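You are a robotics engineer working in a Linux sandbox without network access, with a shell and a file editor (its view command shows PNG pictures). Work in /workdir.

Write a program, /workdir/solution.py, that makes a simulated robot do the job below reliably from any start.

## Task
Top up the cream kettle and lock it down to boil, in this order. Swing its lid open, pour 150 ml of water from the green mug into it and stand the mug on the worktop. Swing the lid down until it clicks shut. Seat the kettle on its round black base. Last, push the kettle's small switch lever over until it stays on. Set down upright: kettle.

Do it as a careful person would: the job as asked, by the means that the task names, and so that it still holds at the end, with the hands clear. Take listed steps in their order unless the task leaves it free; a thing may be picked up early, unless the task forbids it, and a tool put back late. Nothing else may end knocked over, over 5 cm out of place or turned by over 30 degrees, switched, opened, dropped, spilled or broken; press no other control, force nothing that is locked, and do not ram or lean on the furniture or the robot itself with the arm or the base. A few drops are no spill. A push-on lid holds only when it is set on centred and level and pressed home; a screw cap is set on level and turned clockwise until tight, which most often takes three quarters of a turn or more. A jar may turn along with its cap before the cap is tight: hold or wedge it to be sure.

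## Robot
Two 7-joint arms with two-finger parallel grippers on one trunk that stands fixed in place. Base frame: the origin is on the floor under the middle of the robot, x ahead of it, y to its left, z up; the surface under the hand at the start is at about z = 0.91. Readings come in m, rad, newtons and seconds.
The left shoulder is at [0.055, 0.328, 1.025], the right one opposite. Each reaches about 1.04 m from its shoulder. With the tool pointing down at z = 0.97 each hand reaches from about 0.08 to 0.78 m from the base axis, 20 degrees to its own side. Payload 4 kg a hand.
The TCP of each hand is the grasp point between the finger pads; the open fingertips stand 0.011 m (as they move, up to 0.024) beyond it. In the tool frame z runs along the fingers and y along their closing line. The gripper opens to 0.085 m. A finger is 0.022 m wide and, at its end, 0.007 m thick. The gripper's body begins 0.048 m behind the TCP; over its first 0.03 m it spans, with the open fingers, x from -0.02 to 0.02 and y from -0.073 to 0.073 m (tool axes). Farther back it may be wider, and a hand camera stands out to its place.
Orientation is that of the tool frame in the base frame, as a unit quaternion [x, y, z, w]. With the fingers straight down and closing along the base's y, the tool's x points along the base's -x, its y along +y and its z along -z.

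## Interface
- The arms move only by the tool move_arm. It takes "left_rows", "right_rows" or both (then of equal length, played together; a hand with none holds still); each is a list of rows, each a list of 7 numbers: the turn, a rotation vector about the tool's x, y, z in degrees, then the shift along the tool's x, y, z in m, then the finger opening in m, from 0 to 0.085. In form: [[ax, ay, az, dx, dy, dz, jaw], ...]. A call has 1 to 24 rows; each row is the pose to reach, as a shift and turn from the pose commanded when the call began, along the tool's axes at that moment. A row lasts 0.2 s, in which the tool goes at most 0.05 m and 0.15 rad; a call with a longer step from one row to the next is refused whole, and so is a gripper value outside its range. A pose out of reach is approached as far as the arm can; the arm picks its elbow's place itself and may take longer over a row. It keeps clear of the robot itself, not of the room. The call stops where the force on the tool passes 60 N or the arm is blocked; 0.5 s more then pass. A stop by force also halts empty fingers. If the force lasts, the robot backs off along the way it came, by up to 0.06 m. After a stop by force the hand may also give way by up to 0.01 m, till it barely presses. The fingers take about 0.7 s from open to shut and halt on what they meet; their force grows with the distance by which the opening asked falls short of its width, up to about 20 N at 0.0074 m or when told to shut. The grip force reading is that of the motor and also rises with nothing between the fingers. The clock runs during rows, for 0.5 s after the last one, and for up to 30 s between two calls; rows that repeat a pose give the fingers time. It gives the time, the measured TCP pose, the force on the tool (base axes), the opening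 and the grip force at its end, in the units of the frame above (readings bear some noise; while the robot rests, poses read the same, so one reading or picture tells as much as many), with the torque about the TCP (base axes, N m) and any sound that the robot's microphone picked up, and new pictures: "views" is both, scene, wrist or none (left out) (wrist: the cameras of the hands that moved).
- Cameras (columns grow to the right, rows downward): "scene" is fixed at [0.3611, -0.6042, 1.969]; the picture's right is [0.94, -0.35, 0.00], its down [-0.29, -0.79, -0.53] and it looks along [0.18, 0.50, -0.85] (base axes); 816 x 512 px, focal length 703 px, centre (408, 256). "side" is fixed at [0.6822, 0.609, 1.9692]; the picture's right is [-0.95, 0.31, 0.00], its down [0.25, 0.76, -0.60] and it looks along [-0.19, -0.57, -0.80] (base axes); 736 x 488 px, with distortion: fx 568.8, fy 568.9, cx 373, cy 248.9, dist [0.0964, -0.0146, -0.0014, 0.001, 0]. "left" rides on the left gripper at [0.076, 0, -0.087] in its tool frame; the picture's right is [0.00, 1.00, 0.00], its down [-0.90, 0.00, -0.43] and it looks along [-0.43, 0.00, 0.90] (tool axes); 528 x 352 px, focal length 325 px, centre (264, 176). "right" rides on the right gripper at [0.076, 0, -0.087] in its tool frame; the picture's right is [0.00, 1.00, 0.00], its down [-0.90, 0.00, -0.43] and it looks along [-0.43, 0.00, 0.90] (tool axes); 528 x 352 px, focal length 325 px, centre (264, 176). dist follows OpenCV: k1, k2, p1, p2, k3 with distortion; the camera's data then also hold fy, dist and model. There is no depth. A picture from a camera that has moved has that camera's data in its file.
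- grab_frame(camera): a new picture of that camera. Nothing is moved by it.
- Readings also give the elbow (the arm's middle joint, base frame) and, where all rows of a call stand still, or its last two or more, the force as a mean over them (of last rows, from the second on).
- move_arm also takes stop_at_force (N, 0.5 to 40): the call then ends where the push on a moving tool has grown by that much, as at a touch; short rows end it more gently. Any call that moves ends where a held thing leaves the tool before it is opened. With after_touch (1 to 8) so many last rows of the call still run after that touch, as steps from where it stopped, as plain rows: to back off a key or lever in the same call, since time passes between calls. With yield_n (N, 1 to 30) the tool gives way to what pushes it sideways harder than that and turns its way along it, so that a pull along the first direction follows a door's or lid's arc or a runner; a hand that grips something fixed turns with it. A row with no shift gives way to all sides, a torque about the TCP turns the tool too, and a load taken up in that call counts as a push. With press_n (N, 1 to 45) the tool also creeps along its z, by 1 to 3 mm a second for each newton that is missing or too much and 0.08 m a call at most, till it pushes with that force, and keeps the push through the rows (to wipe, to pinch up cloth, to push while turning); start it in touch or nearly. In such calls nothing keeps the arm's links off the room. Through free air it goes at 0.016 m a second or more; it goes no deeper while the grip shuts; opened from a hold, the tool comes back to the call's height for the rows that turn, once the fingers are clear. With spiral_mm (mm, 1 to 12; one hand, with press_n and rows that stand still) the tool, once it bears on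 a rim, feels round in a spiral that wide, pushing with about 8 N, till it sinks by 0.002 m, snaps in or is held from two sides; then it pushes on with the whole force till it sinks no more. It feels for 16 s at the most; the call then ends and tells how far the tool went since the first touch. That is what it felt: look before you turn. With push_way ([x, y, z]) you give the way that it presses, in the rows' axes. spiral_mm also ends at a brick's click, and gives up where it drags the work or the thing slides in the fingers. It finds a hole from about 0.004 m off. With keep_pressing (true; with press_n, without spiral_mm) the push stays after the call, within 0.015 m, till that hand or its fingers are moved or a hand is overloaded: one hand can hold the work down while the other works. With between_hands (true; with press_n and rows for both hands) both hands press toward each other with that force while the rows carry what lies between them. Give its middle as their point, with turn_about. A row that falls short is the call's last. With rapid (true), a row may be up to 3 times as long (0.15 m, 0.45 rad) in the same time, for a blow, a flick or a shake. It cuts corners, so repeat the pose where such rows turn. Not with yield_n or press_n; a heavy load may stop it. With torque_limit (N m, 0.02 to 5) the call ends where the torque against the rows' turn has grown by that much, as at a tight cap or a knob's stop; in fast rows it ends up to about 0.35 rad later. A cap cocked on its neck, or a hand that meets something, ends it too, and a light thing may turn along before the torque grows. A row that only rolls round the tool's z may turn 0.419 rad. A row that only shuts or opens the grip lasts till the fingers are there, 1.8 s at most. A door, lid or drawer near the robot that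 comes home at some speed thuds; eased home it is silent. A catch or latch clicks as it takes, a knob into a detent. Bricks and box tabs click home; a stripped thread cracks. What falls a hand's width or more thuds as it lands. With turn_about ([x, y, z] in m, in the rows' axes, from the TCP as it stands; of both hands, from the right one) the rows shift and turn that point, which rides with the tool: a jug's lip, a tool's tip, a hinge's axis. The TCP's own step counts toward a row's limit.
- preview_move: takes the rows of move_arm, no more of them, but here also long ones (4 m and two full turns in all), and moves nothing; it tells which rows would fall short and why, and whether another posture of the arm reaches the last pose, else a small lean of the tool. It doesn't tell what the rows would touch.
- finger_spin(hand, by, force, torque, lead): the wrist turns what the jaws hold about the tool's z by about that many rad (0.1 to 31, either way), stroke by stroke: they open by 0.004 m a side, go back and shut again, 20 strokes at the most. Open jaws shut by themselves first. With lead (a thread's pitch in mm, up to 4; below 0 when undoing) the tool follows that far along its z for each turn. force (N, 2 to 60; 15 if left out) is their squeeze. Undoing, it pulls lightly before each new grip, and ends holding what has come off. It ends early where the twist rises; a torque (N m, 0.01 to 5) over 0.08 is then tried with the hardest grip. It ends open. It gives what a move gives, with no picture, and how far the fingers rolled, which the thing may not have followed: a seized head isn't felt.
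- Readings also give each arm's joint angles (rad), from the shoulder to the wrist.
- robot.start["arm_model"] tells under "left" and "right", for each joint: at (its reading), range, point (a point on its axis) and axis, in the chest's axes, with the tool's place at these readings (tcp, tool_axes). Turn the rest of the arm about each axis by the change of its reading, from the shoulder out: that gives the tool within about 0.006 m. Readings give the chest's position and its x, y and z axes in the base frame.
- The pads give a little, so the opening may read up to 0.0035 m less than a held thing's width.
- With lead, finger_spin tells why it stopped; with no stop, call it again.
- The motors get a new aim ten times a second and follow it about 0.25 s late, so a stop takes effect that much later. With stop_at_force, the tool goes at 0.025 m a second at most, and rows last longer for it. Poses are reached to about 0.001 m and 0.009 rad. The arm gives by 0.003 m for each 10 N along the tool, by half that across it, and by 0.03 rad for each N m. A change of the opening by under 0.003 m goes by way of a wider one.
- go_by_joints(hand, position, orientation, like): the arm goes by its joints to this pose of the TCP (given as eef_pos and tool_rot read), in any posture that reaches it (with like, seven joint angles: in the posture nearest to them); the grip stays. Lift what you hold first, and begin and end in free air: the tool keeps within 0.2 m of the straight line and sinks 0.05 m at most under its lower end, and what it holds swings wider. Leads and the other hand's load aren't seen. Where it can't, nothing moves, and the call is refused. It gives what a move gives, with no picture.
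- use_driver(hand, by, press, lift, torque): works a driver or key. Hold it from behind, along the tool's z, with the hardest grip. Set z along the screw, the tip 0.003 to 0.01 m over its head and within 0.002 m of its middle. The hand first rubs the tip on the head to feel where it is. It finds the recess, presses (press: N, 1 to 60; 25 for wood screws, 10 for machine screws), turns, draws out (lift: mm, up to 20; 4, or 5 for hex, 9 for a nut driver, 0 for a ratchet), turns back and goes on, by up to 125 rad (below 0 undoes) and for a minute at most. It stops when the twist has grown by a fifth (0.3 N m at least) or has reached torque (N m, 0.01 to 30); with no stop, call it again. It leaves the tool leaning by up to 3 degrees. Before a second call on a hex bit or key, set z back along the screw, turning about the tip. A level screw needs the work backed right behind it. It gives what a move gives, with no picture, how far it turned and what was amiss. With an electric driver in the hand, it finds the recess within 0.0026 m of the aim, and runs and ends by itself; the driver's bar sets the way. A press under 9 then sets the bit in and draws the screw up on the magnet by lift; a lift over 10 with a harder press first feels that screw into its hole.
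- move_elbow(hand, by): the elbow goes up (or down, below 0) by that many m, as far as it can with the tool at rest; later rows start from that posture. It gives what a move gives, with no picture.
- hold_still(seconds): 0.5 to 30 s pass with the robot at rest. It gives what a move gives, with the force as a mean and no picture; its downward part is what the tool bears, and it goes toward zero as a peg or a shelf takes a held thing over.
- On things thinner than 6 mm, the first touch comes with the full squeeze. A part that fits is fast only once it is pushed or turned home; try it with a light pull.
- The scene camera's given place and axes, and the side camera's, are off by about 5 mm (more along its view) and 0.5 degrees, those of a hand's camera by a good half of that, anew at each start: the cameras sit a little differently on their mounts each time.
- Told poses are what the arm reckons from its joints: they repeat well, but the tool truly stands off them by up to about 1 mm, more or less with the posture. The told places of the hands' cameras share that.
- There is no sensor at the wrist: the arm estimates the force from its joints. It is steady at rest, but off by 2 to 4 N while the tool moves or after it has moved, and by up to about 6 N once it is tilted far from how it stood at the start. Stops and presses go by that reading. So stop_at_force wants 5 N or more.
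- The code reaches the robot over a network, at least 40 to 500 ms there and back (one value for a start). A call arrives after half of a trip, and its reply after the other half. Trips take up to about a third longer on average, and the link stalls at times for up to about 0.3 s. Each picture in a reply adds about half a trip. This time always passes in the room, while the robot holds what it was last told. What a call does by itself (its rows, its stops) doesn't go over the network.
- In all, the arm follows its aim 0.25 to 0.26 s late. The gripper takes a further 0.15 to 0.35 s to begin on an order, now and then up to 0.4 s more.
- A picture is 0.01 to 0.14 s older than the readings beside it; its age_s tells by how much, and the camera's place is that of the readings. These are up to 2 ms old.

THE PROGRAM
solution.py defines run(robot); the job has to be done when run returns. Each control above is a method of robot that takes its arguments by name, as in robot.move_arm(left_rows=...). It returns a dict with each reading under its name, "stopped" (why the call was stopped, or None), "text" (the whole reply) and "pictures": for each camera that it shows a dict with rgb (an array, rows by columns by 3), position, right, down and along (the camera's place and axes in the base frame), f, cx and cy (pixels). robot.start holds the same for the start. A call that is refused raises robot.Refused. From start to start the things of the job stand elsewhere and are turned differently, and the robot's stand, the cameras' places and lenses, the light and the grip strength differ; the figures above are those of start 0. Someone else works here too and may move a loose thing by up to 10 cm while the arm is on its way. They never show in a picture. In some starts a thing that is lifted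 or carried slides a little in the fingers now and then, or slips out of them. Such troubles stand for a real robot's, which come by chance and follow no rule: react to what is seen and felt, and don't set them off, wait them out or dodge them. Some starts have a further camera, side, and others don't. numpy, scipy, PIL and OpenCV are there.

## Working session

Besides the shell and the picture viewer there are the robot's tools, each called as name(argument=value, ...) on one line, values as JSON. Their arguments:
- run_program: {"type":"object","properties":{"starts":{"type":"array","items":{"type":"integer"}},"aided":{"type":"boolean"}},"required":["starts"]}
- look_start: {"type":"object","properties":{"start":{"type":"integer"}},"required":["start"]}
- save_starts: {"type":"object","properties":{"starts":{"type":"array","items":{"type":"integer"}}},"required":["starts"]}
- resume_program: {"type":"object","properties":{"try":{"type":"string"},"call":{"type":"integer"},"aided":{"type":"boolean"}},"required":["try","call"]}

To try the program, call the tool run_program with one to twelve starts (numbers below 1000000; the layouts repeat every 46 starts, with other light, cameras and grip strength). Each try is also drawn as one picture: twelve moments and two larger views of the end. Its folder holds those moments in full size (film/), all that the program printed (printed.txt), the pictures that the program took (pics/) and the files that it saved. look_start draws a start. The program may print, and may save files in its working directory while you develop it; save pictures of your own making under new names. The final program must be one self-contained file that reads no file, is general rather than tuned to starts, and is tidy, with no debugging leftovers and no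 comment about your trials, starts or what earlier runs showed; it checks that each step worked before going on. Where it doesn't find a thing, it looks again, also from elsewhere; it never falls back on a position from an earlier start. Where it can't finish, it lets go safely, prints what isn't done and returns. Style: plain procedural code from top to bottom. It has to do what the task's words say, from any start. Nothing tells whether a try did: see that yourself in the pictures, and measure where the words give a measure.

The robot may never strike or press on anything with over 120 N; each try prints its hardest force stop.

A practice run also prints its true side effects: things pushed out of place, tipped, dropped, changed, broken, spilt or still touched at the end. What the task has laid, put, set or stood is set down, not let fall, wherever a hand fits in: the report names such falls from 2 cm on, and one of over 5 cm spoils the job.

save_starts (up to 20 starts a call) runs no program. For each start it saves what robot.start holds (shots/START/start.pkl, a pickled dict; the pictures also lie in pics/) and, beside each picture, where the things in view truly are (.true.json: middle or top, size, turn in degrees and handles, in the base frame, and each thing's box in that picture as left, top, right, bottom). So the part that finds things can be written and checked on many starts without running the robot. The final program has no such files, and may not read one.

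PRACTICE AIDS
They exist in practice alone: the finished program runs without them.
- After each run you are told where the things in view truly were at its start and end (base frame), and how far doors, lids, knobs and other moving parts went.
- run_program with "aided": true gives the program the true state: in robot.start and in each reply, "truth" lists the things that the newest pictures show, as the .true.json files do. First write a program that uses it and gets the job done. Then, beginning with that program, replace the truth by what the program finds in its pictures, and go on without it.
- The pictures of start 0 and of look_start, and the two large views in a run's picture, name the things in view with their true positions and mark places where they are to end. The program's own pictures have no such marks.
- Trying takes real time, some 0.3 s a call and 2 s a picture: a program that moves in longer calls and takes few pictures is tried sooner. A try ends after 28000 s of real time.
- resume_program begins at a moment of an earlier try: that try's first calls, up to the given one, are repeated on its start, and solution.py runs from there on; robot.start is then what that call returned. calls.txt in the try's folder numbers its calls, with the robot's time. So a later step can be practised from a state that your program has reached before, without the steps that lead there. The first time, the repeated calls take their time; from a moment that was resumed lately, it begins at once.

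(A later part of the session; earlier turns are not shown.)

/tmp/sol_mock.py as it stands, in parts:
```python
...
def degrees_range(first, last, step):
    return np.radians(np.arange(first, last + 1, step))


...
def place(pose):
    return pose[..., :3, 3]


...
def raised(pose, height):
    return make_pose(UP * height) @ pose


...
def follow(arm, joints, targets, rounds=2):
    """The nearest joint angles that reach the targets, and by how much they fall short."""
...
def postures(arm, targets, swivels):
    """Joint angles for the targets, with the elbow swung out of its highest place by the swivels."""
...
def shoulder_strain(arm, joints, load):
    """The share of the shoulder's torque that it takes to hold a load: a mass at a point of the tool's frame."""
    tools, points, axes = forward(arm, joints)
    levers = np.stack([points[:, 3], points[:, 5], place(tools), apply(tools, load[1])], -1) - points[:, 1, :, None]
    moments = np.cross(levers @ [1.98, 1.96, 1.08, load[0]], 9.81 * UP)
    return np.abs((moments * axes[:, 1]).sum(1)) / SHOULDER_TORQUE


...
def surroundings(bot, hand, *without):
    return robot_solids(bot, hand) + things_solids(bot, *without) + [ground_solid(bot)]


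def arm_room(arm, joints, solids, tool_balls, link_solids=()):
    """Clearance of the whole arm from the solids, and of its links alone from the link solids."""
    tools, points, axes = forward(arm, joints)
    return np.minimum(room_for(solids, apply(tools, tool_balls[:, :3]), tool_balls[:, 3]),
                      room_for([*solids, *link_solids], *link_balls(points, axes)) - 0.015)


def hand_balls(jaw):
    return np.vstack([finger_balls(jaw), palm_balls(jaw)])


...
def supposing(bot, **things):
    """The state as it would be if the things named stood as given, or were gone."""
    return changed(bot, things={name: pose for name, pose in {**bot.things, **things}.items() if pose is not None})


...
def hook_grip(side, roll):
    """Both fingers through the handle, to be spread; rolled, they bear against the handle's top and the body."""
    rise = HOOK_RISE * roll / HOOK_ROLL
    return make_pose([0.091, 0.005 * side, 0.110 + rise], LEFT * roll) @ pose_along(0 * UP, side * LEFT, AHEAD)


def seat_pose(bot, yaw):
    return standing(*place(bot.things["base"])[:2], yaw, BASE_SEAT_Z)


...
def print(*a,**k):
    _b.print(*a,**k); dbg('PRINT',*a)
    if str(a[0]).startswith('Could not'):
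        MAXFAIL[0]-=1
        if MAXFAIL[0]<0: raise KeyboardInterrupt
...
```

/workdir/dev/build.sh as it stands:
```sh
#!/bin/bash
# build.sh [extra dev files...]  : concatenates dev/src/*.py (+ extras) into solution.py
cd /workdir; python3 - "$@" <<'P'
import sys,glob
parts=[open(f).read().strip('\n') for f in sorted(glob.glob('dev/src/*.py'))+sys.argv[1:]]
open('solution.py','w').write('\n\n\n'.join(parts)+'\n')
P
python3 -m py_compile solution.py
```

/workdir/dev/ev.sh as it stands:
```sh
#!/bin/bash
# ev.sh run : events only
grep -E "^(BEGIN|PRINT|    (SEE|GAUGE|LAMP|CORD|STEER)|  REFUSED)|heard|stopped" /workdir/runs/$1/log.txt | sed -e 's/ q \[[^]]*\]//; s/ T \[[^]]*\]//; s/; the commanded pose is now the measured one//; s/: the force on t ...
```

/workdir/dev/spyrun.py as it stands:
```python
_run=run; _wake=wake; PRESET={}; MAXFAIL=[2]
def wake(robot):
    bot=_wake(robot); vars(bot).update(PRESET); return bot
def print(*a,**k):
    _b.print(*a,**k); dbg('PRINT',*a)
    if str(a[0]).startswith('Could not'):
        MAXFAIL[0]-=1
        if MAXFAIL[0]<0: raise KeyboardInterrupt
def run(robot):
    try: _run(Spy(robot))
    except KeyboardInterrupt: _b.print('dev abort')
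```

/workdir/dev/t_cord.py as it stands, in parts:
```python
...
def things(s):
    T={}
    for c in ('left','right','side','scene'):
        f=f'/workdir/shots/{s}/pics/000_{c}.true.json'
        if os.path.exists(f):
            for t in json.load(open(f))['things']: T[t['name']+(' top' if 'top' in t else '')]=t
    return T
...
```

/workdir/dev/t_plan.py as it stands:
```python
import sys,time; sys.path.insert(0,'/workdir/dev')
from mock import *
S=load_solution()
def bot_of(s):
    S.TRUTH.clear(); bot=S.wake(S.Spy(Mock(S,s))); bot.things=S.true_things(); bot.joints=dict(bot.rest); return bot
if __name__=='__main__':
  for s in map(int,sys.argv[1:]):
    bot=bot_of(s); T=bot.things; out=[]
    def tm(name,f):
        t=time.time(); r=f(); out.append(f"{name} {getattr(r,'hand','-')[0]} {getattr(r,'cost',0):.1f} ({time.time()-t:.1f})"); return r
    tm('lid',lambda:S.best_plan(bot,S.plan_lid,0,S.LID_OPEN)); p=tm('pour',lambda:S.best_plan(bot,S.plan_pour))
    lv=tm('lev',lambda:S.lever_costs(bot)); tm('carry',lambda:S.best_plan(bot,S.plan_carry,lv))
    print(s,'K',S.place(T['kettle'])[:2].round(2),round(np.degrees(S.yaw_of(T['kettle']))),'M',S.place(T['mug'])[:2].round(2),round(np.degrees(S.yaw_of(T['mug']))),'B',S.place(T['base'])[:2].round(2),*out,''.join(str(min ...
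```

```bash
cd /workdir/dev; cat mock.py t_job.py; ./ev.sh 039_start92012 170 | grep -v SEE | tail -32; grep -E "carry_kettle|steer" ../runs/039_start92012/log.txt | sed -e 's/ T \[[^]]*\]//' | cut -c1-230 | head -24
```

```text
import sys,pickle,json,os,importlib.util,numpy as np
from scipy.spatial.transform import Rotation
sys.path.insert(0,'/workdir/dev')
def load_solution(path=os.environ.get('SOL','/workdir/solution.py')):
    os.makedirs('/tmp/mock',exist_ok=True); os.chdir('/tmp/mock')
    sp=importlib.util.spec_from_file_location('sol',path); m=importlib.util.module_from_spec(sp); sp.loader.exec_module(m); return m
def start_of(s):
    d=pickle.load(open(f'/workdir/shots/{s}/start.pkl','rb')); d['truth']=[]
    for c in['left','right','side','scene']: d['truth']+=json.load(open(f'/workdir/shots/{s}/pics/000_{c}.true.json'))['things']
    return d
class Mock:
    class Refused(Exception): pass
    def __init__(s,S,start):
        s.S=S; s.start=start_of(start); s.arm={h:S.read_arm(s.start,h) for h in S.HANDS}
        s.q={h:np.array(s.start[h+'_joint angles']) for h in S.HANDS}; s.w={h:0.085 for h in S.HANDS}; s.t=0
    def reply(s,text=''):
        r=dict(stopped=None,text=text,t=round(s.t,1),pictures={})
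        for h in s.S.HANDS:
            T=s.S.forward(s.arm[h],s.q[h])[0][0]
            r.update({h+'_eef_pos':T[:3,3].round(4).tolist(),h+'_tool_rot':Rotation.from_matrix(T[:3,:3]).as_quat().tolist(),h+'_joint angles':s.q[h].tolist(),h+'_gripper_width':s.w[h],h+'_ft_force':[0,0,0],h+'_wrist_torque':[0,0,0],h+'_finger_force':0})
        return r
    def move_arm(s,**k):
        text=''
        for h in s.S.HANDS:
            if h+'_rows' in k:
                T0=s.S.forward(s.arm[h],s.q[h])[0][0]
                for row in k[h+'_rows']:
                    q,miss=s.S.follow(s.arm[h],s.q[h][None],T0@s.S.make_pose(row[3:6],np.radians(row[:3])),4); s.q[h]=q[0]; s.w[h]=row[6]; s.t+=0.2
                    if miss[0]>0.003 or (np.abs(q[0])>3.05).any(): text='out of reach'
        return s.reply(text)
    def go_by_joints(s,hand,like,**k): s.q[hand]=np.array(like); s.t+=3; return s.reply()
    def hold_still(s,**k): return s.reply()
    def grab_frame(s,camera): return dict(stopped=None,text='',pictures={camera:s.start['pictures'][camera]})
if __name__=='__main__':
    S=load_solution()
    for st in sys.argv[1:]:
        try: S.TRUTH.clear(); S.run(Mock(S,int(st))); print(st,'ok',end='; ')
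        except AssertionError as e: print(st,'no',e,end='; ')
def resumed(S,run,call):
    import re
    m=Mock(S,int(run.split('start')[1].split('_')[0])%46)
    for l in open(f'/workdir/runs/{run}/log.txt'):
        g=re.match(r' +#(\d+) .*? ([lr]) \[.* w ([\d.]+) .* q (\[[^]]*\])',l)
        if g and int(g[1])<=call: h={'l':'left','r':'right'}[g[2]]; m.q[h]=np.array(eval(g[4])); m.w[h]=float(g[3])
    m.start.update({k:v for k,v in m.reply().items() if k!='pictures'}); return m
def why(S,arm,q,path,solids,balls):
    """follow a path from q; report the worst clearance, miss and joint slack"""
    q=q[None].copy(); worst=(1,); miss=0; slack=(9,)
    for n,T in enumerate([path[0]]+S.in_steps(path,0.05,0.25)):
        q,m=S.follow(arm,q,T,3); miss=max(miss,m[0]); t,p,a=S.forward(arm,q)
        lc,lr=S.link_balls(p,a); C=np.vstack([S.apply(t[0],balls[:,:3]),lc[0]]); R=np.r_[balls[:,3],lr+0.015]
        for i,so in enumerate(solids):
            d=S.distance_to(so,C)-R; j=d.argmin(); worst=min(worst,(round(float(d[j]),3),'step',n,'solid',i,so[0],S.place(so[1]).round(2).tolist(),balls[j].round(3).tolist() if j<len(balls) else 'link%d'%(j-len(balls))))
        sl=np.minimum(q[0]-arm.low,arm.high-q[0]); slack=min(slack,(round(float(sl.min()),2),'j%d'%(sl.argmin()+1),n))
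    return worst,'miss',round(float(miss),3),slack
# dry run of the whole job on the kinematic mock, with an ideal world; seeds >=100 mix layouts and move a thing on the way
from t_plan import *
def layout(s):
    S.TRUTH.clear(); S._things(start_of(s)); return S.true_things()
L=[layout(s) for s in range(36)]
RAD=dict(kettle=S.kettle_balls(),mug=S.mug_balls(),base=np.array([[0,0,0,0.09]]))
def free(T,n,gap):
    b=S.SimpleNamespace(things=T,lid=0); d,a,_=S.apply(np.linalg.inv(T['kitchen']),S.place(T[n])); r=0.05 if n=='mug' else 0.09
    return d>r and -0.782+r<a<-r and S.rooms_along([T[n]],RAD[n],S.things_solids(b,n))[0]>gap
def mixed(rng):
    while True:
        T=dict(L[rng.integers(36)])
        for n in RAD:
            o=L[rng.integers(36)]; p=S.place(o[n])-S.place(o['kitchen'])+S.place(T['kitchen'])+rng.normal(0,0.015,3); T[n]=S.standing(*p[:2],rng.uniform(-3.14,3.14)*(n!='base'))
        if all(free(T,n,0.02) for n in RAD) and all(S.place(T[n])[0]<max(S.place(o[n])[0] for o in L)+0.01 for n in RAD): return T
def sh(T): return ' '.join(f"{n[:3]}({S.place(p)[0]:.3f},{S.place(p)[1]:.3f},{np.degrees(S.yaw_of(p)):.0f})" for n,p in T.items() if n!='mill')
def dry(s):
    rng=np.random.default_rng(s); T=L[s] if s<100 else mixed(rng) if s%2 else L[s//2%36]
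    m=Mock(S,s%36); W=dict(water=200,when=rng.choice([1,1,1,2,2,3,4,5,6]) if s>=100 else 99); acts=[]; B=[]
    def observe(bot,**c):
        if not bot.things: bot.things=dict(T); B.append(bot)
        return {**bot.things,**c}
    def tip(bot,*a): S._tip(bot,*a); W['water']=50
    def swing(bot,a): S._swing(bot,a); bot.clicks=a<0
    def begin(bot,plan,name):
        who=sys._getframe(1).f_code.co_name.replace('reach',sys._getframe(2).f_code.co_name)[:5]
        acts.append(f"{who}:{getattr(plan,'hand','-')[0]}{plan.cost:.1f}"); S._begin(bot,plan,name)
        if len(acts)==W['when'] and who!='switc':
            n=name if rng.random()<0.7 else rng.choice(list(RAD))
            for _ in range(50):
                p=S.adjusted(bot.things[n],[*rng.uniform(0.05,0.1)*S.heading(rng.uniform(0,6.28)),0,0,rng.uniform(-0.5,0.5)])
                if free({**bot.things,n:p},n,0.01): bot.things={**bot.things,n:p}; acts.append('*'+n); break
    def note(bot,r):
        S._note(bot,r)
        for h in S.HANDS: bot.force[h]=np.array([0,0,-300*r[h+'_eef_pos'][2]])
        return r
    S.observe,S.check_hold,S.gauge,S.tip_mug,S.swing_lid,S.note,S.begin=observe,lambda *a:0,lambda b,h,g:(g,W['water']),tip,swing,note,begin
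    S.lamp_is_lit=lambda *a:True; S.steer_kettle=getattr(S,'_steer',S.steer_kettle); said=[]
    def say(*a):
        t=' '.join(a)
        if 'not where' not in t: said.append(t)
        if len(said)>1 and t.startswith('Could'): raise KeyboardInterrupt
    S.print=say; t=time.time()
    try: S._run(m)
    except KeyboardInterrupt: pass
    ok=said==['Done, with 150 ml poured.']
    print(s,'ok' if ok else 'FAIL','cpu',round(time.time()-t),*acts,*([] if ok else [said,'FROM',sh(T),'NOW',sh(B[0].things)]),flush=True)
    return B[0]
S._tip,S._swing,S._note,S._begin=S.tip_mug,S.swing_lid,S.note,S.begin
if __name__=='__main__':
    for s in map(int,sys.argv[1:]): dry(s)
 GAUGE 202.3 ml [ 2.8 -1.4 -3.1] [ 0.3 -0.1 0. ]
 GAUGE 200.8 ml [-0. -0.5 -0. ] [-0.1 -0.1 -0. ]
 GAUGE 200.8 ml [ 0.2 -1.5 0.4] [-0.3 0.1 0. ]
 GAUGE 54.0 ml [ 0.2 -0.2 -0.1] [ 0. -0. 0.]
 GAUGE 53.9 ml [-1.2 1.4 -0.2] [ 0.3 -0. 0. ]
 #68 143.8 (477) mo feel<stand_mug r [0.5462, 0.0671, 0.9714] F [-1.7, 0.2, -1.6] w 0.0784 25.5 stopped in row 6 (right hand) touch; the commanded pose now lies on the ro
BEGIN take_mug left 8.8
 GAUGE 47.9 ml [-1.1 -0.1 3.5] [0.4 0.9 0. ]
 GAUGE 48.3 ml [-0.6 -0.1 0.3] [-0. 0.1 -0. ]
 #95 200.8 (633) mo feel<stand_mug l [0.5456, 0.1253, 0.9848] F [0.1, -0.5, -1.4] w 0.0788 25.3 stopped in row 6 (left hand) touch; the commanded pose now lies on the row
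BEGIN take_mug right 9.7
 GAUGE 50.6 ml [-0.2 0.6 -4. ] [0.9 0. 0. ]
 GAUGE 50.3 ml [0.4 1. 0.2] [ 0.6 -0. -0. ]
 #121 251.3 (757) mo feel<stand_mug r [0.545, 0.1855, 0.9848] F [-2.3, 1.3, -1.2] w 0.0772 25.7 stopped in row 6 (right hand) touch; the commanded pose now lies on the ro
BEGIN swing_lid right 1.0
 #144 300.5 (899) mo feel<swing_lid r [0.5149, -0.1233, 1.146] F [-3.0, 1.2, -2.3] w 0.0236 25.4 heard: click
BEGIN slide_kettle right 9.8
BEGIN carry_kettle left 9.5
 #191 393.0 (1134) mo carry_kettle<seat_kettle l [0.9264, 0.0641, 1.0533] F [0.5, -0.6, -3.4] w 0.084 0.0 stopped in row 13 (left hand): the arm was blocked (hand on some
PRINT Could not seat the kettle: the left hand was stopped: stopped in row 13 (left hand): the arm was blocked (hand on something outside)
BEGIN carry_kettle left 8.7
 #218 457.0 (1298) mo carry_kettle<seat_kettle l [0.6466, -0.1775, 1.0296] F [-1.2, -2.6, -4.3] w 0.0844 0.1 stopped in row 24 (left hand): the arm was blocked (hand on s
PRINT Could not seat the kettle: the left hand was stopped: stopped in row 24 (left hand): the arm was blocked (hand on something outside)
BEGIN carry_kettle left 8.7
 #242 509.4 (1427) mo carry_kettle<seat_kettle l [0.6485, -0.1743, 1.0307] F [-0.8, -1.5, -4.2] w 0.084 0.2 stopped in row 24 (left hand): the arm was blocked (hand on so
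PRINT Could not seat the kettle: the left hand was stopped: stopped in row 24 (left hand): the arm was blocked (hand on something outside)
BEGIN carry_kettle left 8.7
 #266 561.4 (1554) mo carry_kettle<seat_kettle l [0.65, -0.1718, 1.0295] F [-0.5, -0.5, -2.9] w 0.0844 0.1 stopped in row 24 (left hand): the arm was blocked (hand on som
PRINT Could not seat the kettle: the left hand was stopped: stopped in row 24 (left hand): the arm was blocked (hand on something outside)
BEGIN carry_kettle left 8.8
 #290 613.3 (1680) mo carry_kettle<seat_kettle l [0.651, -0.1681, 1.0295] F [-0.1, -2.6, -4.1] w 0.0844 0.1 stopped in row 24 (left hand): the arm was blocked (hand on so
PRINT Could not seat the kettle: the left hand was stopped: stopped in row 24 (left hand): the arm was blocked (hand on something outside)
BEGIN carry_kettle left 9.5
  #184 377.7 (1088) mo set_jaw<carry_kettle l [0.6217, -0.1779, 1.0204] F [-1.05, -0.12, 3.48] w 0.0852 0.0 q [1.42, 1.23, 0.69, 1.0, 1.08, 1.12, -0.5]
  #185 383.1 (1101) mo carry_kettle<seat_kettle l [0.6222, -0.179, 1.1046] F [-1.2, 1.1, -13.6] w 0.084 0.0 q [1.4, 1.11, 0.67, 0.96, 1.1, 1.15, -0.2]
  #186 384.0 (1104) mo carry_kettle<seat_kettle l [0.6228, -0.1783, 1.1098] F [-1.8, 0.5, -11.5] w 0.084 0.1 q [1.4, 1.1, 0.67, 0.96, 1.1, 1.15, -0.18]
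  #190 389.2 (1121) mo carry_kettle<seat_kettle l [0.7536, 0.0324, 1.1101] F [-1.6, 0.2, -12.3] w 0.084 0.1 q [1.25, 0.96, 0.93, 1.52, 1.65, 0.58, -0.84]
  #191 393.0 (1134) mo carry_kettle<seat_kettle l [0.9264, 0.0641, 1.0533] F [0.5, -0.6, -3.4] w 0.084 0.0 q [0.83, 1.2, 0.83, 1.02, 1.59, 0.42, -0.68] stopped in row 13 (left hand): the arm was blocked (hand on something outside)
  #192 398.5 (1155) mo carry_kettle<seat_kettle l [0.6802, -0.0853, 1.1112] F [-1.4, 1.0, -12.8] w 0.0832 0.0 q [1.36, 0.99, 0.76, 1.29, 1.26, 0.88, -0.4]
  #193 400.7 (1162) mo carry_kettle<seat_kettle l [0.6222, -0.1791, 1.1098] F [0.1, 0.4, -13.2] w 0.0832 0.0 q [1.4, 1.1, 0.66, 0.95, 1.1, 1.15, -0.16]
  #194 406.2 (1177) mo carry_kettle<seat_kettle l [0.6213, -0.1793, 1.0488] F [-1.5, -2.1, 4.4] w 0.086 0.1 q [1.41, 1.18, 0.66, 0.99, 1.11, 1.13, -0.26]
  #195 409.1 (1184) mo carry_kettle<seat_kettle l [0.6209, -0.1784, 1.0198] F [-0.6, 1.2, 1.2] w 0.0852 0.1 q [1.41, 1.23, 0.67, 0.99, 1.08, 1.13, -0.48]
BEGIN carry_kettle left 8.7
  #217 451.0 (1281) mo set_jaw<carry_kettle l [0.6458, -0.1701, 1.0208] F [-1.63, 0.02, 2.89] w 0.0848 0.1 q [1.34, 1.45, 1.1, 0.56, 0.5, 1.31, -0.14]
  #218 457.0 (1298) mo carry_kettle<seat_kettle l [0.6466, -0.1775, 1.0296] F [-1.2, -2.6, -4.3] w 0.0844 0.1 q [1.32, 1.45, 1.06, 0.51, 0.56, 1.34, 0.1] stopped in row 24 (left hand): the arm was blocked (hand on something outsid
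  #219 459.8 (1306) mo carry_kettle<seat_kettle l [0.6445, -0.1688, 1.0207] F [-2.2, 0.7, 3.7] w 0.0852 0.1 q [1.34, 1.44, 1.08, 0.57, 0.53, 1.31, -0.12]
BEGIN carry_kettle left 8.7
  #241 503.5 (1411) mo set_jaw<carry_kettle l [0.6469, -0.1672, 1.0206] F [-1.9, 1.75, 3.42] w 0.0844 0.0 q [1.34, 1.45, 1.11, 0.56, 0.5, 1.31, -0.14]
  #242 509.4 (1427) mo carry_kettle<seat_kettle l [0.6485, -0.1743, 1.0307] F [-0.8, -1.5, -4.2] w 0.084 0.2 q [1.31, 1.45, 1.07, 0.5, 0.56, 1.35, 0.1] stopped in row 24 (left hand): the arm was blocked (hand on something outside)
  #243 512.3 (1433) mo carry_kettle<seat_kettle l [0.6461, -0.1652, 1.0204] F [-1.9, 0.5, 4.6] w 0.0844 0.1 q [1.34, 1.44, 1.08, 0.57, 0.52, 1.31, -0.12]
BEGIN carry_kettle left 8.7
  #265 555.4 (1539) mo set_jaw<carry_kettle l [0.6487, -0.164, 1.0209] F [-1.35, 0.58, 2.69] w 0.0848 0.1 q [1.34, 1.46, 1.12, 0.56, 0.48, 1.31, -0.14]
  #266 561.4 (1554) mo carry_kettle<seat_kettle l [0.65, -0.1718, 1.0295] F [-0.5, -0.5, -2.9] w 0.0844 0.1 q [1.31, 1.46, 1.08, 0.48, 0.55, 1.36, 0.11] stopped in row 24 (left hand): the arm was blocked (hand on something outside
  #267 564.3 (1561) mo carry_kettle<seat_kettle l [0.6482, -0.1613, 1.0204] F [-1.2, 0.3, 4.0] w 0.0848 0.1 q [1.34, 1.44, 1.09, 0.58, 0.51, 1.3, -0.11]
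BEGIN carry_kettle left 8.8
  #289 607.4 (1668) mo set_jaw<carry_kettle l [0.6501, -0.1606, 1.0211] F [-1.57, 1.08, 4.84] w 0.0848 0.1 q [1.33, 1.45, 1.1, 0.55, 0.5, 1.32, -0.14]
```

```bash
cd /workdir/dev; ./build.sh dev/dbg.py dev/spyrun.py; cp ../solution.py /tmp/sol_mock.py; export SOL=/tmp/sol_mock.py; timeout 500 python3 t_plan.py $(seq 0 35) 2>&1 | cut -c1-220
```

```text
0 K [ 0.6  -0.15] -172 M [0.37 0.14] -122 B [0.57 0.24] lid r 0.6 (0.3) pour - inf (0.0) lev - 0.0 (1.1) carry r 3.9 (0.3) 00...2221100000000
1 K [ 0.8  -0.29] -172 M [0.46 0.06] 60 B [0.78 0.17] lid - inf (0.2) pour - inf (0.1) lev - 0.0 (1.1) carry - inf (0.1) .......2100000000.
2 K [ 0.77 -0.38] 58 M [0.51 0.2 ] 46 B [0.77 0.14] lid - inf (0.2) pour - inf (0.1) lev - 0.0 (1.0) carry r 10.8 (0.2) .......21000000000
3 K [ 0.49 -0.14] -86 M [0.51 0.1 ] 154 B [0.86 0.25] lid r 1.0 (0.3) pour - inf (0.0) lev - 0.0 (1.0) carry - inf (0.2) ..........00000001
4 K [ 0.52 -0.25] 66 M [0.59 0.25] -121 B [0.83 0.06] lid - inf (0.3) pour - inf (0.0) lev - 0.0 (1.1) carry l 8.3 (0.2) 2......10000000000
5 K [ 0.56 -0.23] -149 M [0.59 0.02] -23 B [0.5  0.21] lid r 0.6 (0.3) pour l 3.9 (0.2) lev - 0.0 (1.1) carry r 3.6 (0.3) 001.1...2111000000
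6 K [ 0.48 -0.24] 111 M [0.34 0.2 ] -11 B [0.75 0.2 ] lid r 2.2 (0.3) pour - inf (0.1) lev - 0.0 (1.0) carry - inf (0.1) .......10000000002
7 K [ 0.49 -0.31] -110 M [0.38 0.02] -37 B [0.7  0.12] lid r 0.7 (0.3) pour - inf (0.1) lev - 0.0 (1.1) carry - inf (0.2) 1.....211000000000
8 K [ 0.51 -0.33] 91 M [0.39 0.06] -153 B [0.74 0.22] lid r 1.5 (0.3) pour - inf (0.0) lev - 0.0 (1.1) carry - inf (0.1) .........100000000
9 K [ 0.57 -0.31] -178 M [0.46 0.17] 13 B [0.78 0.19] lid r 0.6 (0.3) pour - inf (0.1) lev - 0.0 (1.1) carry r 7.5 (0.3) .......21000000001
10 K [ 0.61 -0.1 ] 74 M [0.43 0.18] 55 B [0.7  0.26] lid - inf (0.3) pour - inf (0.2) lev - 0.0 (1.1) carry l 5.4 (0.2) 0.......2000000000
11 K [ 0.52 -0.36] 91 M [ 0.35 -0.04] -71 B [0.68 0.25] lid r 1.5 (0.3) pour - inf (0.1) lev - 0.0 (1.1) carry - inf (0.1) 0.........10000000
12 K [ 0.53 -0.13] -79 M [0.55 0.07] 37 B [0.9  0.15] lid r 1.1 (0.3) pour r 3.3 (0.3) lev - 0.0 (1.1) carry - inf (0.2) ........000000001.
13 K [ 0.62 -0.27] -111 M [0.46 0.21] 132 B [0.64 0.  ] lid r 1.0 (0.3) pour - inf (0.2) lev - 0.0 (1.2) carry - inf (0.2) 0....1000000000000
14 K [ 0.56 -0.27] -47 M [0.51 0.21] -83 B [0.78 0.21] lid - inf (0.3) pour - inf (0.0) lev - 0.0 (1.3) carry - inf (0.2) ........2000000001
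15 K [ 0.58 -0.24] 60 M [0.44 0.04] 7 B [0.82 0.23] lid - inf (0.3) pour - inf (0.2) lev - 0.0 (1.3) carry - inf (0.1) .........100000001
16 K [ 0.58 -0.21] 130 M [0.27 0.1 ] 42 B [0.51 0.29] lid r 1.1 (0.3) pour - inf (0.0) lev - 0.0 (1.2) carry - inf (0.1) 002.4....210000000
17 K [ 0.62 -0.17] 164 M [0.55 0.18] -64 B [0.76 0.14] lid r 0.8 (0.3) pour - inf (0.1) lev - 0.0 (1.1) carry r 4.6 (0.2) 1......21000000000
18 K [ 0.81 -0.24] 171 M [0.54 0.01] 79 B [0.81 0.08] lid - inf (0.2) pour - inf (0.1) lev - 0.0 (1.1) carry - inf (0.1) .......000000001..
19 K [ 0.51 -0.31] 51 M [0.52 0.02] -105 B [0.86 0.24] lid - inf (0.3) pour - inf (0.1) lev - 0.0 (1.0) carry - inf (0.2) .........200000001
20 K [ 0.7  -0.22] 156 M [0.34 0.31] 11 B [0.54 0.05] lid r 1.5 (0.3) pour - inf (0.1) lev - 0.0 (1.1) carry r 2.0 (0.2) 001.10000000000000
21 K [ 0.81 -0.21] -115 M [0.4  0.19] 57 B [0.69 0.21] lid - inf (0.2) pour - inf (0.1) lev - 0.0 (1.1) carry - inf (0.2) 0........100000000
22 K [ 0.79 -0.36] 120 M [0.4  0.02] 4 B [0.69 0.11] lid - inf (0.2) pour - inf (0.1) lev - 0.0 (1.1) carry r 2.5 (0.2) 0.....110000000000
23 K [ 0.5  -0.22] 70 M [0.4  0.08] 165 B [0.72 0.19] lid - inf (0.3) pour - inf (0.0) lev - 0.0 (1.1) carry - inf (0.1) 0.........00000000
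24 K [ 0.49 -0.25] 27 M [0.41 0.21] -14 B [0.69 0.08] lid - inf (0.2) pour - inf (0.2) lev - 0.0 (1.1) carry - inf (0.1) ......110000000000
25 K [ 0.5  -0.21] -67 M [0.44 0.27] 15 B [0.91 0.08] lid r 1.0 (0.3) pour - inf (0.2) lev - 0.0 (1.0) carry - inf (0.1) ........00000001..
26 K [ 0.63 -0.17] 99 M [0.32 0.31] 1 B [0.61 0.29] lid r 1.0 (0.3) pour - inf (0.1) lev - 0.0 (1.1) carry - inf (0.2) 01.......210000000
27 K [ 0.56 -0.29] -62 M [ 0.5  -0.01] 40 B [0.73 0.16] lid - inf (0.3) pour r 3.7 (0.2) lev - 0.0 (1.1) carry - inf (0.2) .......10000000001
28 K [ 0.7 -0.3] 31 M [0.51 0.12] 109 B [0.71 0.08] lid - inf (0.2) pour - inf (0.1) lev - 0.0 (1.1) carry - inf (0.1) ......100000000001
29 K [ 0.59 -0.02] -10 M [0.32 0.2 ] -74 B [0.69 0.28] lid - inf (0.3) pour - inf (0.0) lev - 0.0 (1.0) carry r 10.2 (0.2) 1........200000000
30 K [ 0.64 -0.3 ] -118 M [0.34 0.29] -20 B [0.55 0.09] lid r 1.0 (0.3) pour - inf (0.1) lev - 0.0 (1.1) carry - inf (0.2) 01..21100100000000
31 K [ 0.6  -0.19] 161 M [0.58 0.2 ] -137 B [0.8  0.12] lid r 0.8 (0.3) pour - inf (0.0) lev - 0.0 (1.1) carry r 4.0 (0.1) 1.......1000000000
32 K [ 0.46 -0.28] 132 M [0.57 0.09] 106 B [0.78 0.1 ] lid r 2.2 (0.3) pour - inf (0.0) lev - 0.0 (1.1) carry - inf (0.2) ......310000000001
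33 K [ 0.48 -0.18] -22 M [0.59 0.29] 132 B [0.8  0.27] lid - inf (0.3) pour - inf (0.0) lev - 0.0 (1.1) carry - inf (0.2) .........100000001
34 K [ 0.48 -0.31] -76 M [0.41 0.19] 18 B [0.75 0.09] lid r 0.8 (0.3) pour - inf (0.2) lev - 0.0 (1.1) carry - inf (0.1) .......10000000000
35 K [ 0.39 -0.35] 56 M [0.38 0.09] 20 B [0.64 0.07] lid - inf (0.2) pour - inf (0.1) lev - 0.0 (1.3) carry r 5.2 (0.3) .....2110000000000
```

```bash
cd /workdir/dev; export SOL=/tmp/sol_mock.py; cat > t_hv2.py <<'E'
from t_plan import *
for s in map(int,sys.argv[1:]):
    bot=bot_of(s); A=bot.arm; print(s,'kitchen',S.place(bot.things['kitchen'])[:2].round(3),'base',S.place(bot.things['base'])[:2].round(3),'mill',S.place(bot.things['mill'])[:2].round(3))
    for h in S.HANDS:
        sol=S.surroundings(S.supposing(bot,mug=None),h,'kettle')
        for side in(-1,1):
            out=[]
            for yaw in S.degrees_range(0,350,10):
                sw=S.degrees_range(-120,120,10); T=np.tile(S.raised(S.seat_pose(bot,yaw),0.011)@S.hook_grip(side,S.HOOK_ROLL),(len(sw),1,1))
                q,m=S.follow(A[h],S.postures(A[h],T,sw),T,3); st=S.shoulder_strain(A[h],q,S.KETTLE_LOAD); ok=(m<0.002)&(S.arm_room(A[h],q,sol,S.hand_balls(0.06))>0.008)
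                if ok.any(): i=np.where(ok,st,9).argmin(); out.append(f"{np.degrees(yaw):.0f}:{st[i]:.2f}@{np.degrees(sw[i]):.0f}({st[12]:.2f},free {st.min():.2f})")
            print(' ',h,side,*out)
E
python3 t_hv2.py 25 12 19 4; python3 t_hv.py | head -48; cat t_tq2.py | head -40
```

```text
25 kitchen [0.378 0.328] base [0.909 0.084] mill [ 0.898 -0.06 ]
  left -1 60:1.17@90(1.19,free 1.07) 70:1.11@90(1.17,free 1.04) 80:1.05@90(1.15,free 1.04) 90:1.00@90(1.14,free 1.00) 100:0.97@90(1.13,free 0.97) 110:0.96@90(1.14,free 0.96) 120:0.98@90(1.15,free 0.98) 130:1.04@90(1.17,free 1.04) 140:1.14@90(1.20,free 1.14)
  left 1 200:1.19@80(1.16,free 1.05) 210:1.13@-10(1.15,free 1.01) 220:1.07@-30(1.14,free 0.99) 230:1.06@90(1.13,free 1.01) 240:1.02@90(1.14,free 1.02) 250:1.01@90(1.15,free 1.01) 260:1.02@90(1.17,free 1.02) 270:1.05@90(1.20,free 1.05)
  right -1 100:1.21@-90(1.29,free 1.21) 110:1.16@-90(1.27,free 1.16) 120:1.14@-90(1.25,free 1.14) 130:1.15@-90(1.23,free 1.15) 140:1.13@80(1.23,free 1.13) 150:1.13@80(1.23,free 1.13) 160:1.16@80(1.24,free 1.16) 170:1.22@80(1.26,free 1.22)
  right 1 240:1.23@-100(1.27,free 1.23) 250:1.14@-90(1.24,free 1.14) 260:1.10@-90(1.23,free 1.10) 270:1.10@-90(1.23,free 1.10)
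12 kitchen [0.378 0.328] base [0.903 0.153] mill [ 0.898 -0.06 ]
  left -1 80:1.03@90(1.12,free 0.99) 90:0.98@90(1.11,free 0.98) 100:0.93@90(1.10,free 0.93) 110:0.91@90(1.10,free 0.91) 120:0.92@90(1.11,free 0.92) 130:0.96@90(1.13,free 0.96) 140:1.03@90(1.15,free 1.03) 150:1.15@100(1.19,free 1.15)
  left 1 220:1.08@90(1.10,free 0.95) 230:1.03@90(1.10,free 0.95) 240:0.99@90(1.10,free 0.98) 250:0.97@90(1.11,free 0.97) 260:0.96@90(1.13,free 0.96) 270:0.98@90(1.15,free 0.98) 280:1.03@90(1.18,free 1.03)
  right -1 110:1.25@-90(1.32,free 1.25) 120:1.21@-90(1.30,free 1.21) 130:1.20@-90(1.28,free 1.20) 140:1.20@80(1.27,free 1.20) 150:1.19@80(1.27,free 1.19) 160:1.21@80(1.28,free 1.21) 170:1.29@20(1.30,free 1.27)
  right 1 250:1.26@-100(1.29,free 1.26) 260:1.19@-90(1.28,free 1.19) 270:1.17@-90(1.27,free 1.17) 280:1.18@-90(1.27,free 1.18)
19 kitchen [0.378 0.328] base [0.864 0.236] mill [ 0.898 -0.06 ]
  left -1 110:0.82@90(1.02,free 0.82) 120:0.80@90(1.02,free 0.80) 130:0.82@90(1.03,free 0.82) 140:0.86@90(1.06,free 0.86) 150:0.94@90(1.09,free 0.94) 160:1.05@90(1.13,free 1.05)
  left 1 240:0.92@80(1.02,free 0.86) 250:0.89@80(1.03,free 0.89) 260:0.86@90(1.04,free 0.86) 270:0.86@90(1.06,free 0.86) 280:0.88@90(1.08,free 0.88) 290:0.94@90(1.12,free 0.94) 300:1.02@90(1.16,free 1.02) 310:1.15@100(1.20,free 1.15)
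  right -1 120:1.26@-90(1.32,free 1.26) 130:1.23@-90(1.31,free 1.23) 140:1.24@-90(1.29,free 1.24) 150:1.22@80(1.29,free 1.22) 160:1.23@80(1.29,free 1.23) 170:1.27@80(1.30,free 1.27)
  right 1 260:1.25@-90(1.30,free 1.25) 270:1.21@-90(1.29,free 1.21) 280:1.20@-90(1.29,free 1.20) 290:1.22@-90(1.29,free 1.22) 300:1.26@80(1.30,free 1.26) 310:1.28@80(1.32,free 1.28)
4 kitchen [0.428 0.278] base [0.826 0.058] mill [ 0.948 -0.11 ]
  left -1 60:1.03@80(1.07,free 0.91) 70:0.96@80(1.05,free 0.90) 80:0.90@80(1.04,free 0.90) 90:0.85@90(1.03,free 0.85) 100:0.82@90(1.03,free 0.82) 110:0.81@90(1.03,free 0.81) 120:0.83@90(1.04,free 0.83) 130:0.89@90(1.07,free 0.89) 140:0.97@90(1.10,free 0.97) 150:1.10@100(1.15,free 1.10)
  left 1 210:1.01@80(1.03,free 0.85) 220:0.96@80(1.03,free 0.85) 230:0.92@80(1.03,free 0.88) 240:0.88@80(1.04,free 0.88) 250:0.87@90(1.05,free 0.87) 260:0.87@90(1.07,free 0.87) 270:0.90@90(1.10,free 0.90) 280:0.97@90(1.13,free 0.97) 290:1.06@90(1.17,free 1.06)
  right -1 80:1.17@-90(1.23,free 1.17) 90:1.06@-90(1.19,free 1.06) 100:1.00@-90(1.16,free 1.00) 110:0.96@-90(1.14,free 0.96) 120:0.96@-90(1.12,free 0.96) 130:0.97@-90(1.10,free 0.97) 140:0.96@80(1.10,free 0.96) 150:0.94@80(1.10,free 0.94) 160:0.95@80(1.11,free 0.95) 170:0.99@80(1.12,free 0.99) 180:1.06@80(1.15,free 1.06)
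  right 1 230:1.07@-90(1.17,free 1.07) 240:0.98@-90(1.13,free 0.98) 250:0.93@-90(1.11,free 0.93) 260:0.91@-90(1.10,free 0.91) 270:0.91@-90(1.10,free 0.91) 280:0.95@-90(1.10,free 0.95) 290:0.99@80(1.11,free 0.99) 300:0.99@80(1.13,free 0.99) 310:1.01@80(1.15,free 1.01)
039_start92012 185 [0.6222, -0.179, 1.1046] -13.6 [0.955] 
039_start92012 186 [0.6228, -0.1783, 1.1098] -11.5 [0.953] 
039_start92012 190 [0.7536, 0.0324, 1.1101] -12.3 [0.783] 
039_start92012 191 [0.9264, 0.0641, 1.0533] -3.4 [1.094] blocked
039_start92012 192 [0.6802, -0.0853, 1.1112] -12.8 [0.852] 
039_start92012 193 [0.6222, -0.1791, 1.1098] -13.2 [0.959] 
039_start92012 218 [0.6466, -0.1775, 1.0296] -4.3 [1.047] blocked
039_start92012 242 [0.6485, -0.1743, 1.0307] -4.2 [1.048] blocked
039_start92012 290 [0.651, -0.1681, 1.0295] -4.1 [1.052] blocked
026_start3 122 [0.6284, -0.1734, 1.1054] -17.1 [0.951] 
026_start3 123 [0.6278, -0.1742, 1.1103] -16.0 [0.953] 
026_start3 128 [0.7461, 0.0012, 1.1111] -16.1 [0.81] 
026_start3 129 [0.8266, 0.1224, 1.1099] -15.8 [0.848] 
026_start3 134 [0.8263, 0.122, 1.1104] -16.27 [0.847] 
030_start3 5 [0.8766, 0.1594, 1.0653] -16.7 [0.944] 
039_start138002 157 [0.542, -0.1876, 1.1036] -13.2 [0.872] 
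039_start138002 158 [0.5409, -0.1878, 1.1096] -12.0 [0.868] 
039_start138002 162 [0.695, -0.046, 1.1085] -13.2 [0.895] 
039_start138002 163 [0.7978, 0.0517, 1.1069] -12.5 [0.962] 
039_start138002 167 [0.7966, 0.0561, 1.0606] -8.6 [0.97] 
039_start138002 190 [0.8005, 0.0565, 1.1102] -15.0 [0.781] 
039_start138002 194 [0.8018, 0.0489, 1.1088] -12.4 [0.784] 
039_start138002 195 [0.8019, 0.0487, 1.1086] -13.0 [0.784] 
039_start138002 199 [0.8021, 0.049, 1.0586] -12.3 [0.793] 
039_start184033 207 [0.4802, -0.119, 1.0198] -8.91 [0.759] 
039_start184033 208 [0.481, -0.1194, 1.1059] -25.4 [0.726] 
039_start184033 209 [0.481, -0.1199, 1.1112] -25.5 [0.724] 
039_start184033 213 [0.6224, 0.1197, 1.1106] -24.7 [0.641] 
039_start184033 214 [0.8194, 0.178, 1.1062] -25.6 [0.911] 
039_start184033 218 [0.8146, 0.1821, 1.0651] -21.0 [0.923] 
039_start184033 219 [0.8138, 0.1825, 1.038] -7.8 [0.937] 
12
  (0.912, 'left', 110, -1, 90, -1.0, [1.0, 1.5, 1.6, 1.5, -2.9, 0.1, -0.4])
  (0.918, 'left', 120, -1, 90, inf, [1.0, 1.5, 1.6, 1.3, -0.1, 0.2, 3.1])
  (0.935, 'left', 100, -1, 90, inf, [0.9, 1.5, 1.6, 1.5, -3.0, 0.4, -0.3])
  (0.955, 'left', 130, -1, 90, -1.0, [1.0, 1.5, 1.6, 1.1, -0.0, 0.6, 3.0])
  (0.962, 'left', 260, 1, 90, 0.6, [1.0, 1.5, 1.6, 1.4, -3.0, 0.6, -3.0])
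  (0.968, 'left', 250, 1, 90, -1.0, [0.9, 1.5, 1.6, 1.5, -3.1, 0.9, -3.0])
  (0.978, 'left', 90, -1, 90, -1.0, [0.8, 1.5, 1.6, 1.5, -3.0, 0.7, -0.2])
  (0.982, 'left', 270, 1, 90, -1.0, [1.0, 1.5, 1.6, 1.3, -3.0, 0.3, -3.1])
25
  (0.96, 'left', 110, -1, 90, -1.0, [1.0, 1.5, 1.6, 1.3, -0.4, 0.1, -2.9])
  (0.968, 'left', 100, -1, 90, inf, [1.0, 1.5, 1.6, 1.4, -3.0, 0.3, -0.3])
  (0.983, 'left', 120, -1, 90, inf, [1.0, 1.5, 1.6, 1.1, -0.0, 0.4, 3.1])
  (1.001, 'left', 90, -1, 90, -1.0, [0.9, 1.5, 1.6, 1.4, -3.0, 0.5, -0.3])
  (1.009, 'left', 250, 1, 90, -1.0, [1.0, 1.5, 1.6, 1.4, -3.0, 0.7, -3.0])
  (1.016, 'left', 260, 1, 90, 0.6, [1.0, 1.5, 1.6, 1.3, -3.0, 0.4, -3.0])
  (1.024, 'left', 240, 1, 90, 0.6, [0.9, 1.5, 1.6, 1.4, -3.1, 1.0, -3.0])
from t_arr import *
import itertools
def tau(arm,q,com,W=14.5):
    t,p,a=S.forward(arm,q); sh,el,wr,tcp=p[:,1],p[:,3],p[:,5],S.place(t)
    parts=[(1.163,sh+(el-sh)*0.237),(1.163,sh+(el-sh)*0.78),(0.93,el+(wr-el)*0.24),(0.678,el+(wr-el)*0.866),(0.678,wr+(tcp-wr)*0.147),(0.5,wr+(tcp-wr)*0.44),(1.05,wr+(tcp-wr)*0.72),(W/9.81,com)]
    return np.abs(sum(m*(np.cross(c-sh,-9.81*S.UP)*a[:,1]).sum(1) for m,c in parts))
if __name__=='__main__':
  for s in map(int,sys.argv[1:]):
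    bot=bot_of(s); T=bot.things; del T['mug']; out=[]; lv=S.lever_costs(bot)
    for skew in(0,20,40):
      best=[]
      for h in S.HANDS:
        arm=bot.arm[h]; so=S.surroundings(bot,h,'kettle')
        O=list(itertools.product([y for y in range(0,360,10) if np.isfinite(lv[np.radians(y//20*20)])],(-1,1),range(-90,91,15)))
        P=np.array([S.seat_pose(bot,np.radians(y))@S.turn_about([0.091,0,0],S.UP*np.radians(skew)*sd)@S.hook_grip(sd,S.HOOK_ROLL) for y,sd,sw in O])
        q,miss=S.follow(arm,S.postures(arm,P,np.radians([o[2] for o in O])),P,4)
        room=S.arm_room(arm,q,so,S.hand_balls(0.06)); com=np.array([S.apply(S.seat_pose(bot,np.radians(o[0])),[0.01,0,0]) for o in O]); tq=tau(arm,q,com)
        ok=(miss<0.002)&(room>0.012)
        best+=[(tq[i].round(1),h[0],*O[i],abs(q[i,5]).round(1)) for i in np.where(ok)[0]]
      out.append(' '.join(map(str,min(best)))+' |'+str(min([b for b in best if abs(b[4])<=30],default=[0])[0]))
    print(s,ps(T['base']),round(np.linalg.norm(S.place(T['base'])[:2]-[0.055,0.328]),2),*out,sep='   ')
```

```bash
cd /workdir; ls runs/039_start46025 | grep -v pkl; ls shots/25/pics
```

```text
calls.txt
film
film.png
log.txt
pics
printed.txt
solution.py
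000_left.json
000_left.png
000_left.true.json
000_right.json
000_right.png
000_right.true.json
000_scene.json
000_scene.png
000_scene.true.json
000_side.json
000_side.png
000_side.true.json
```

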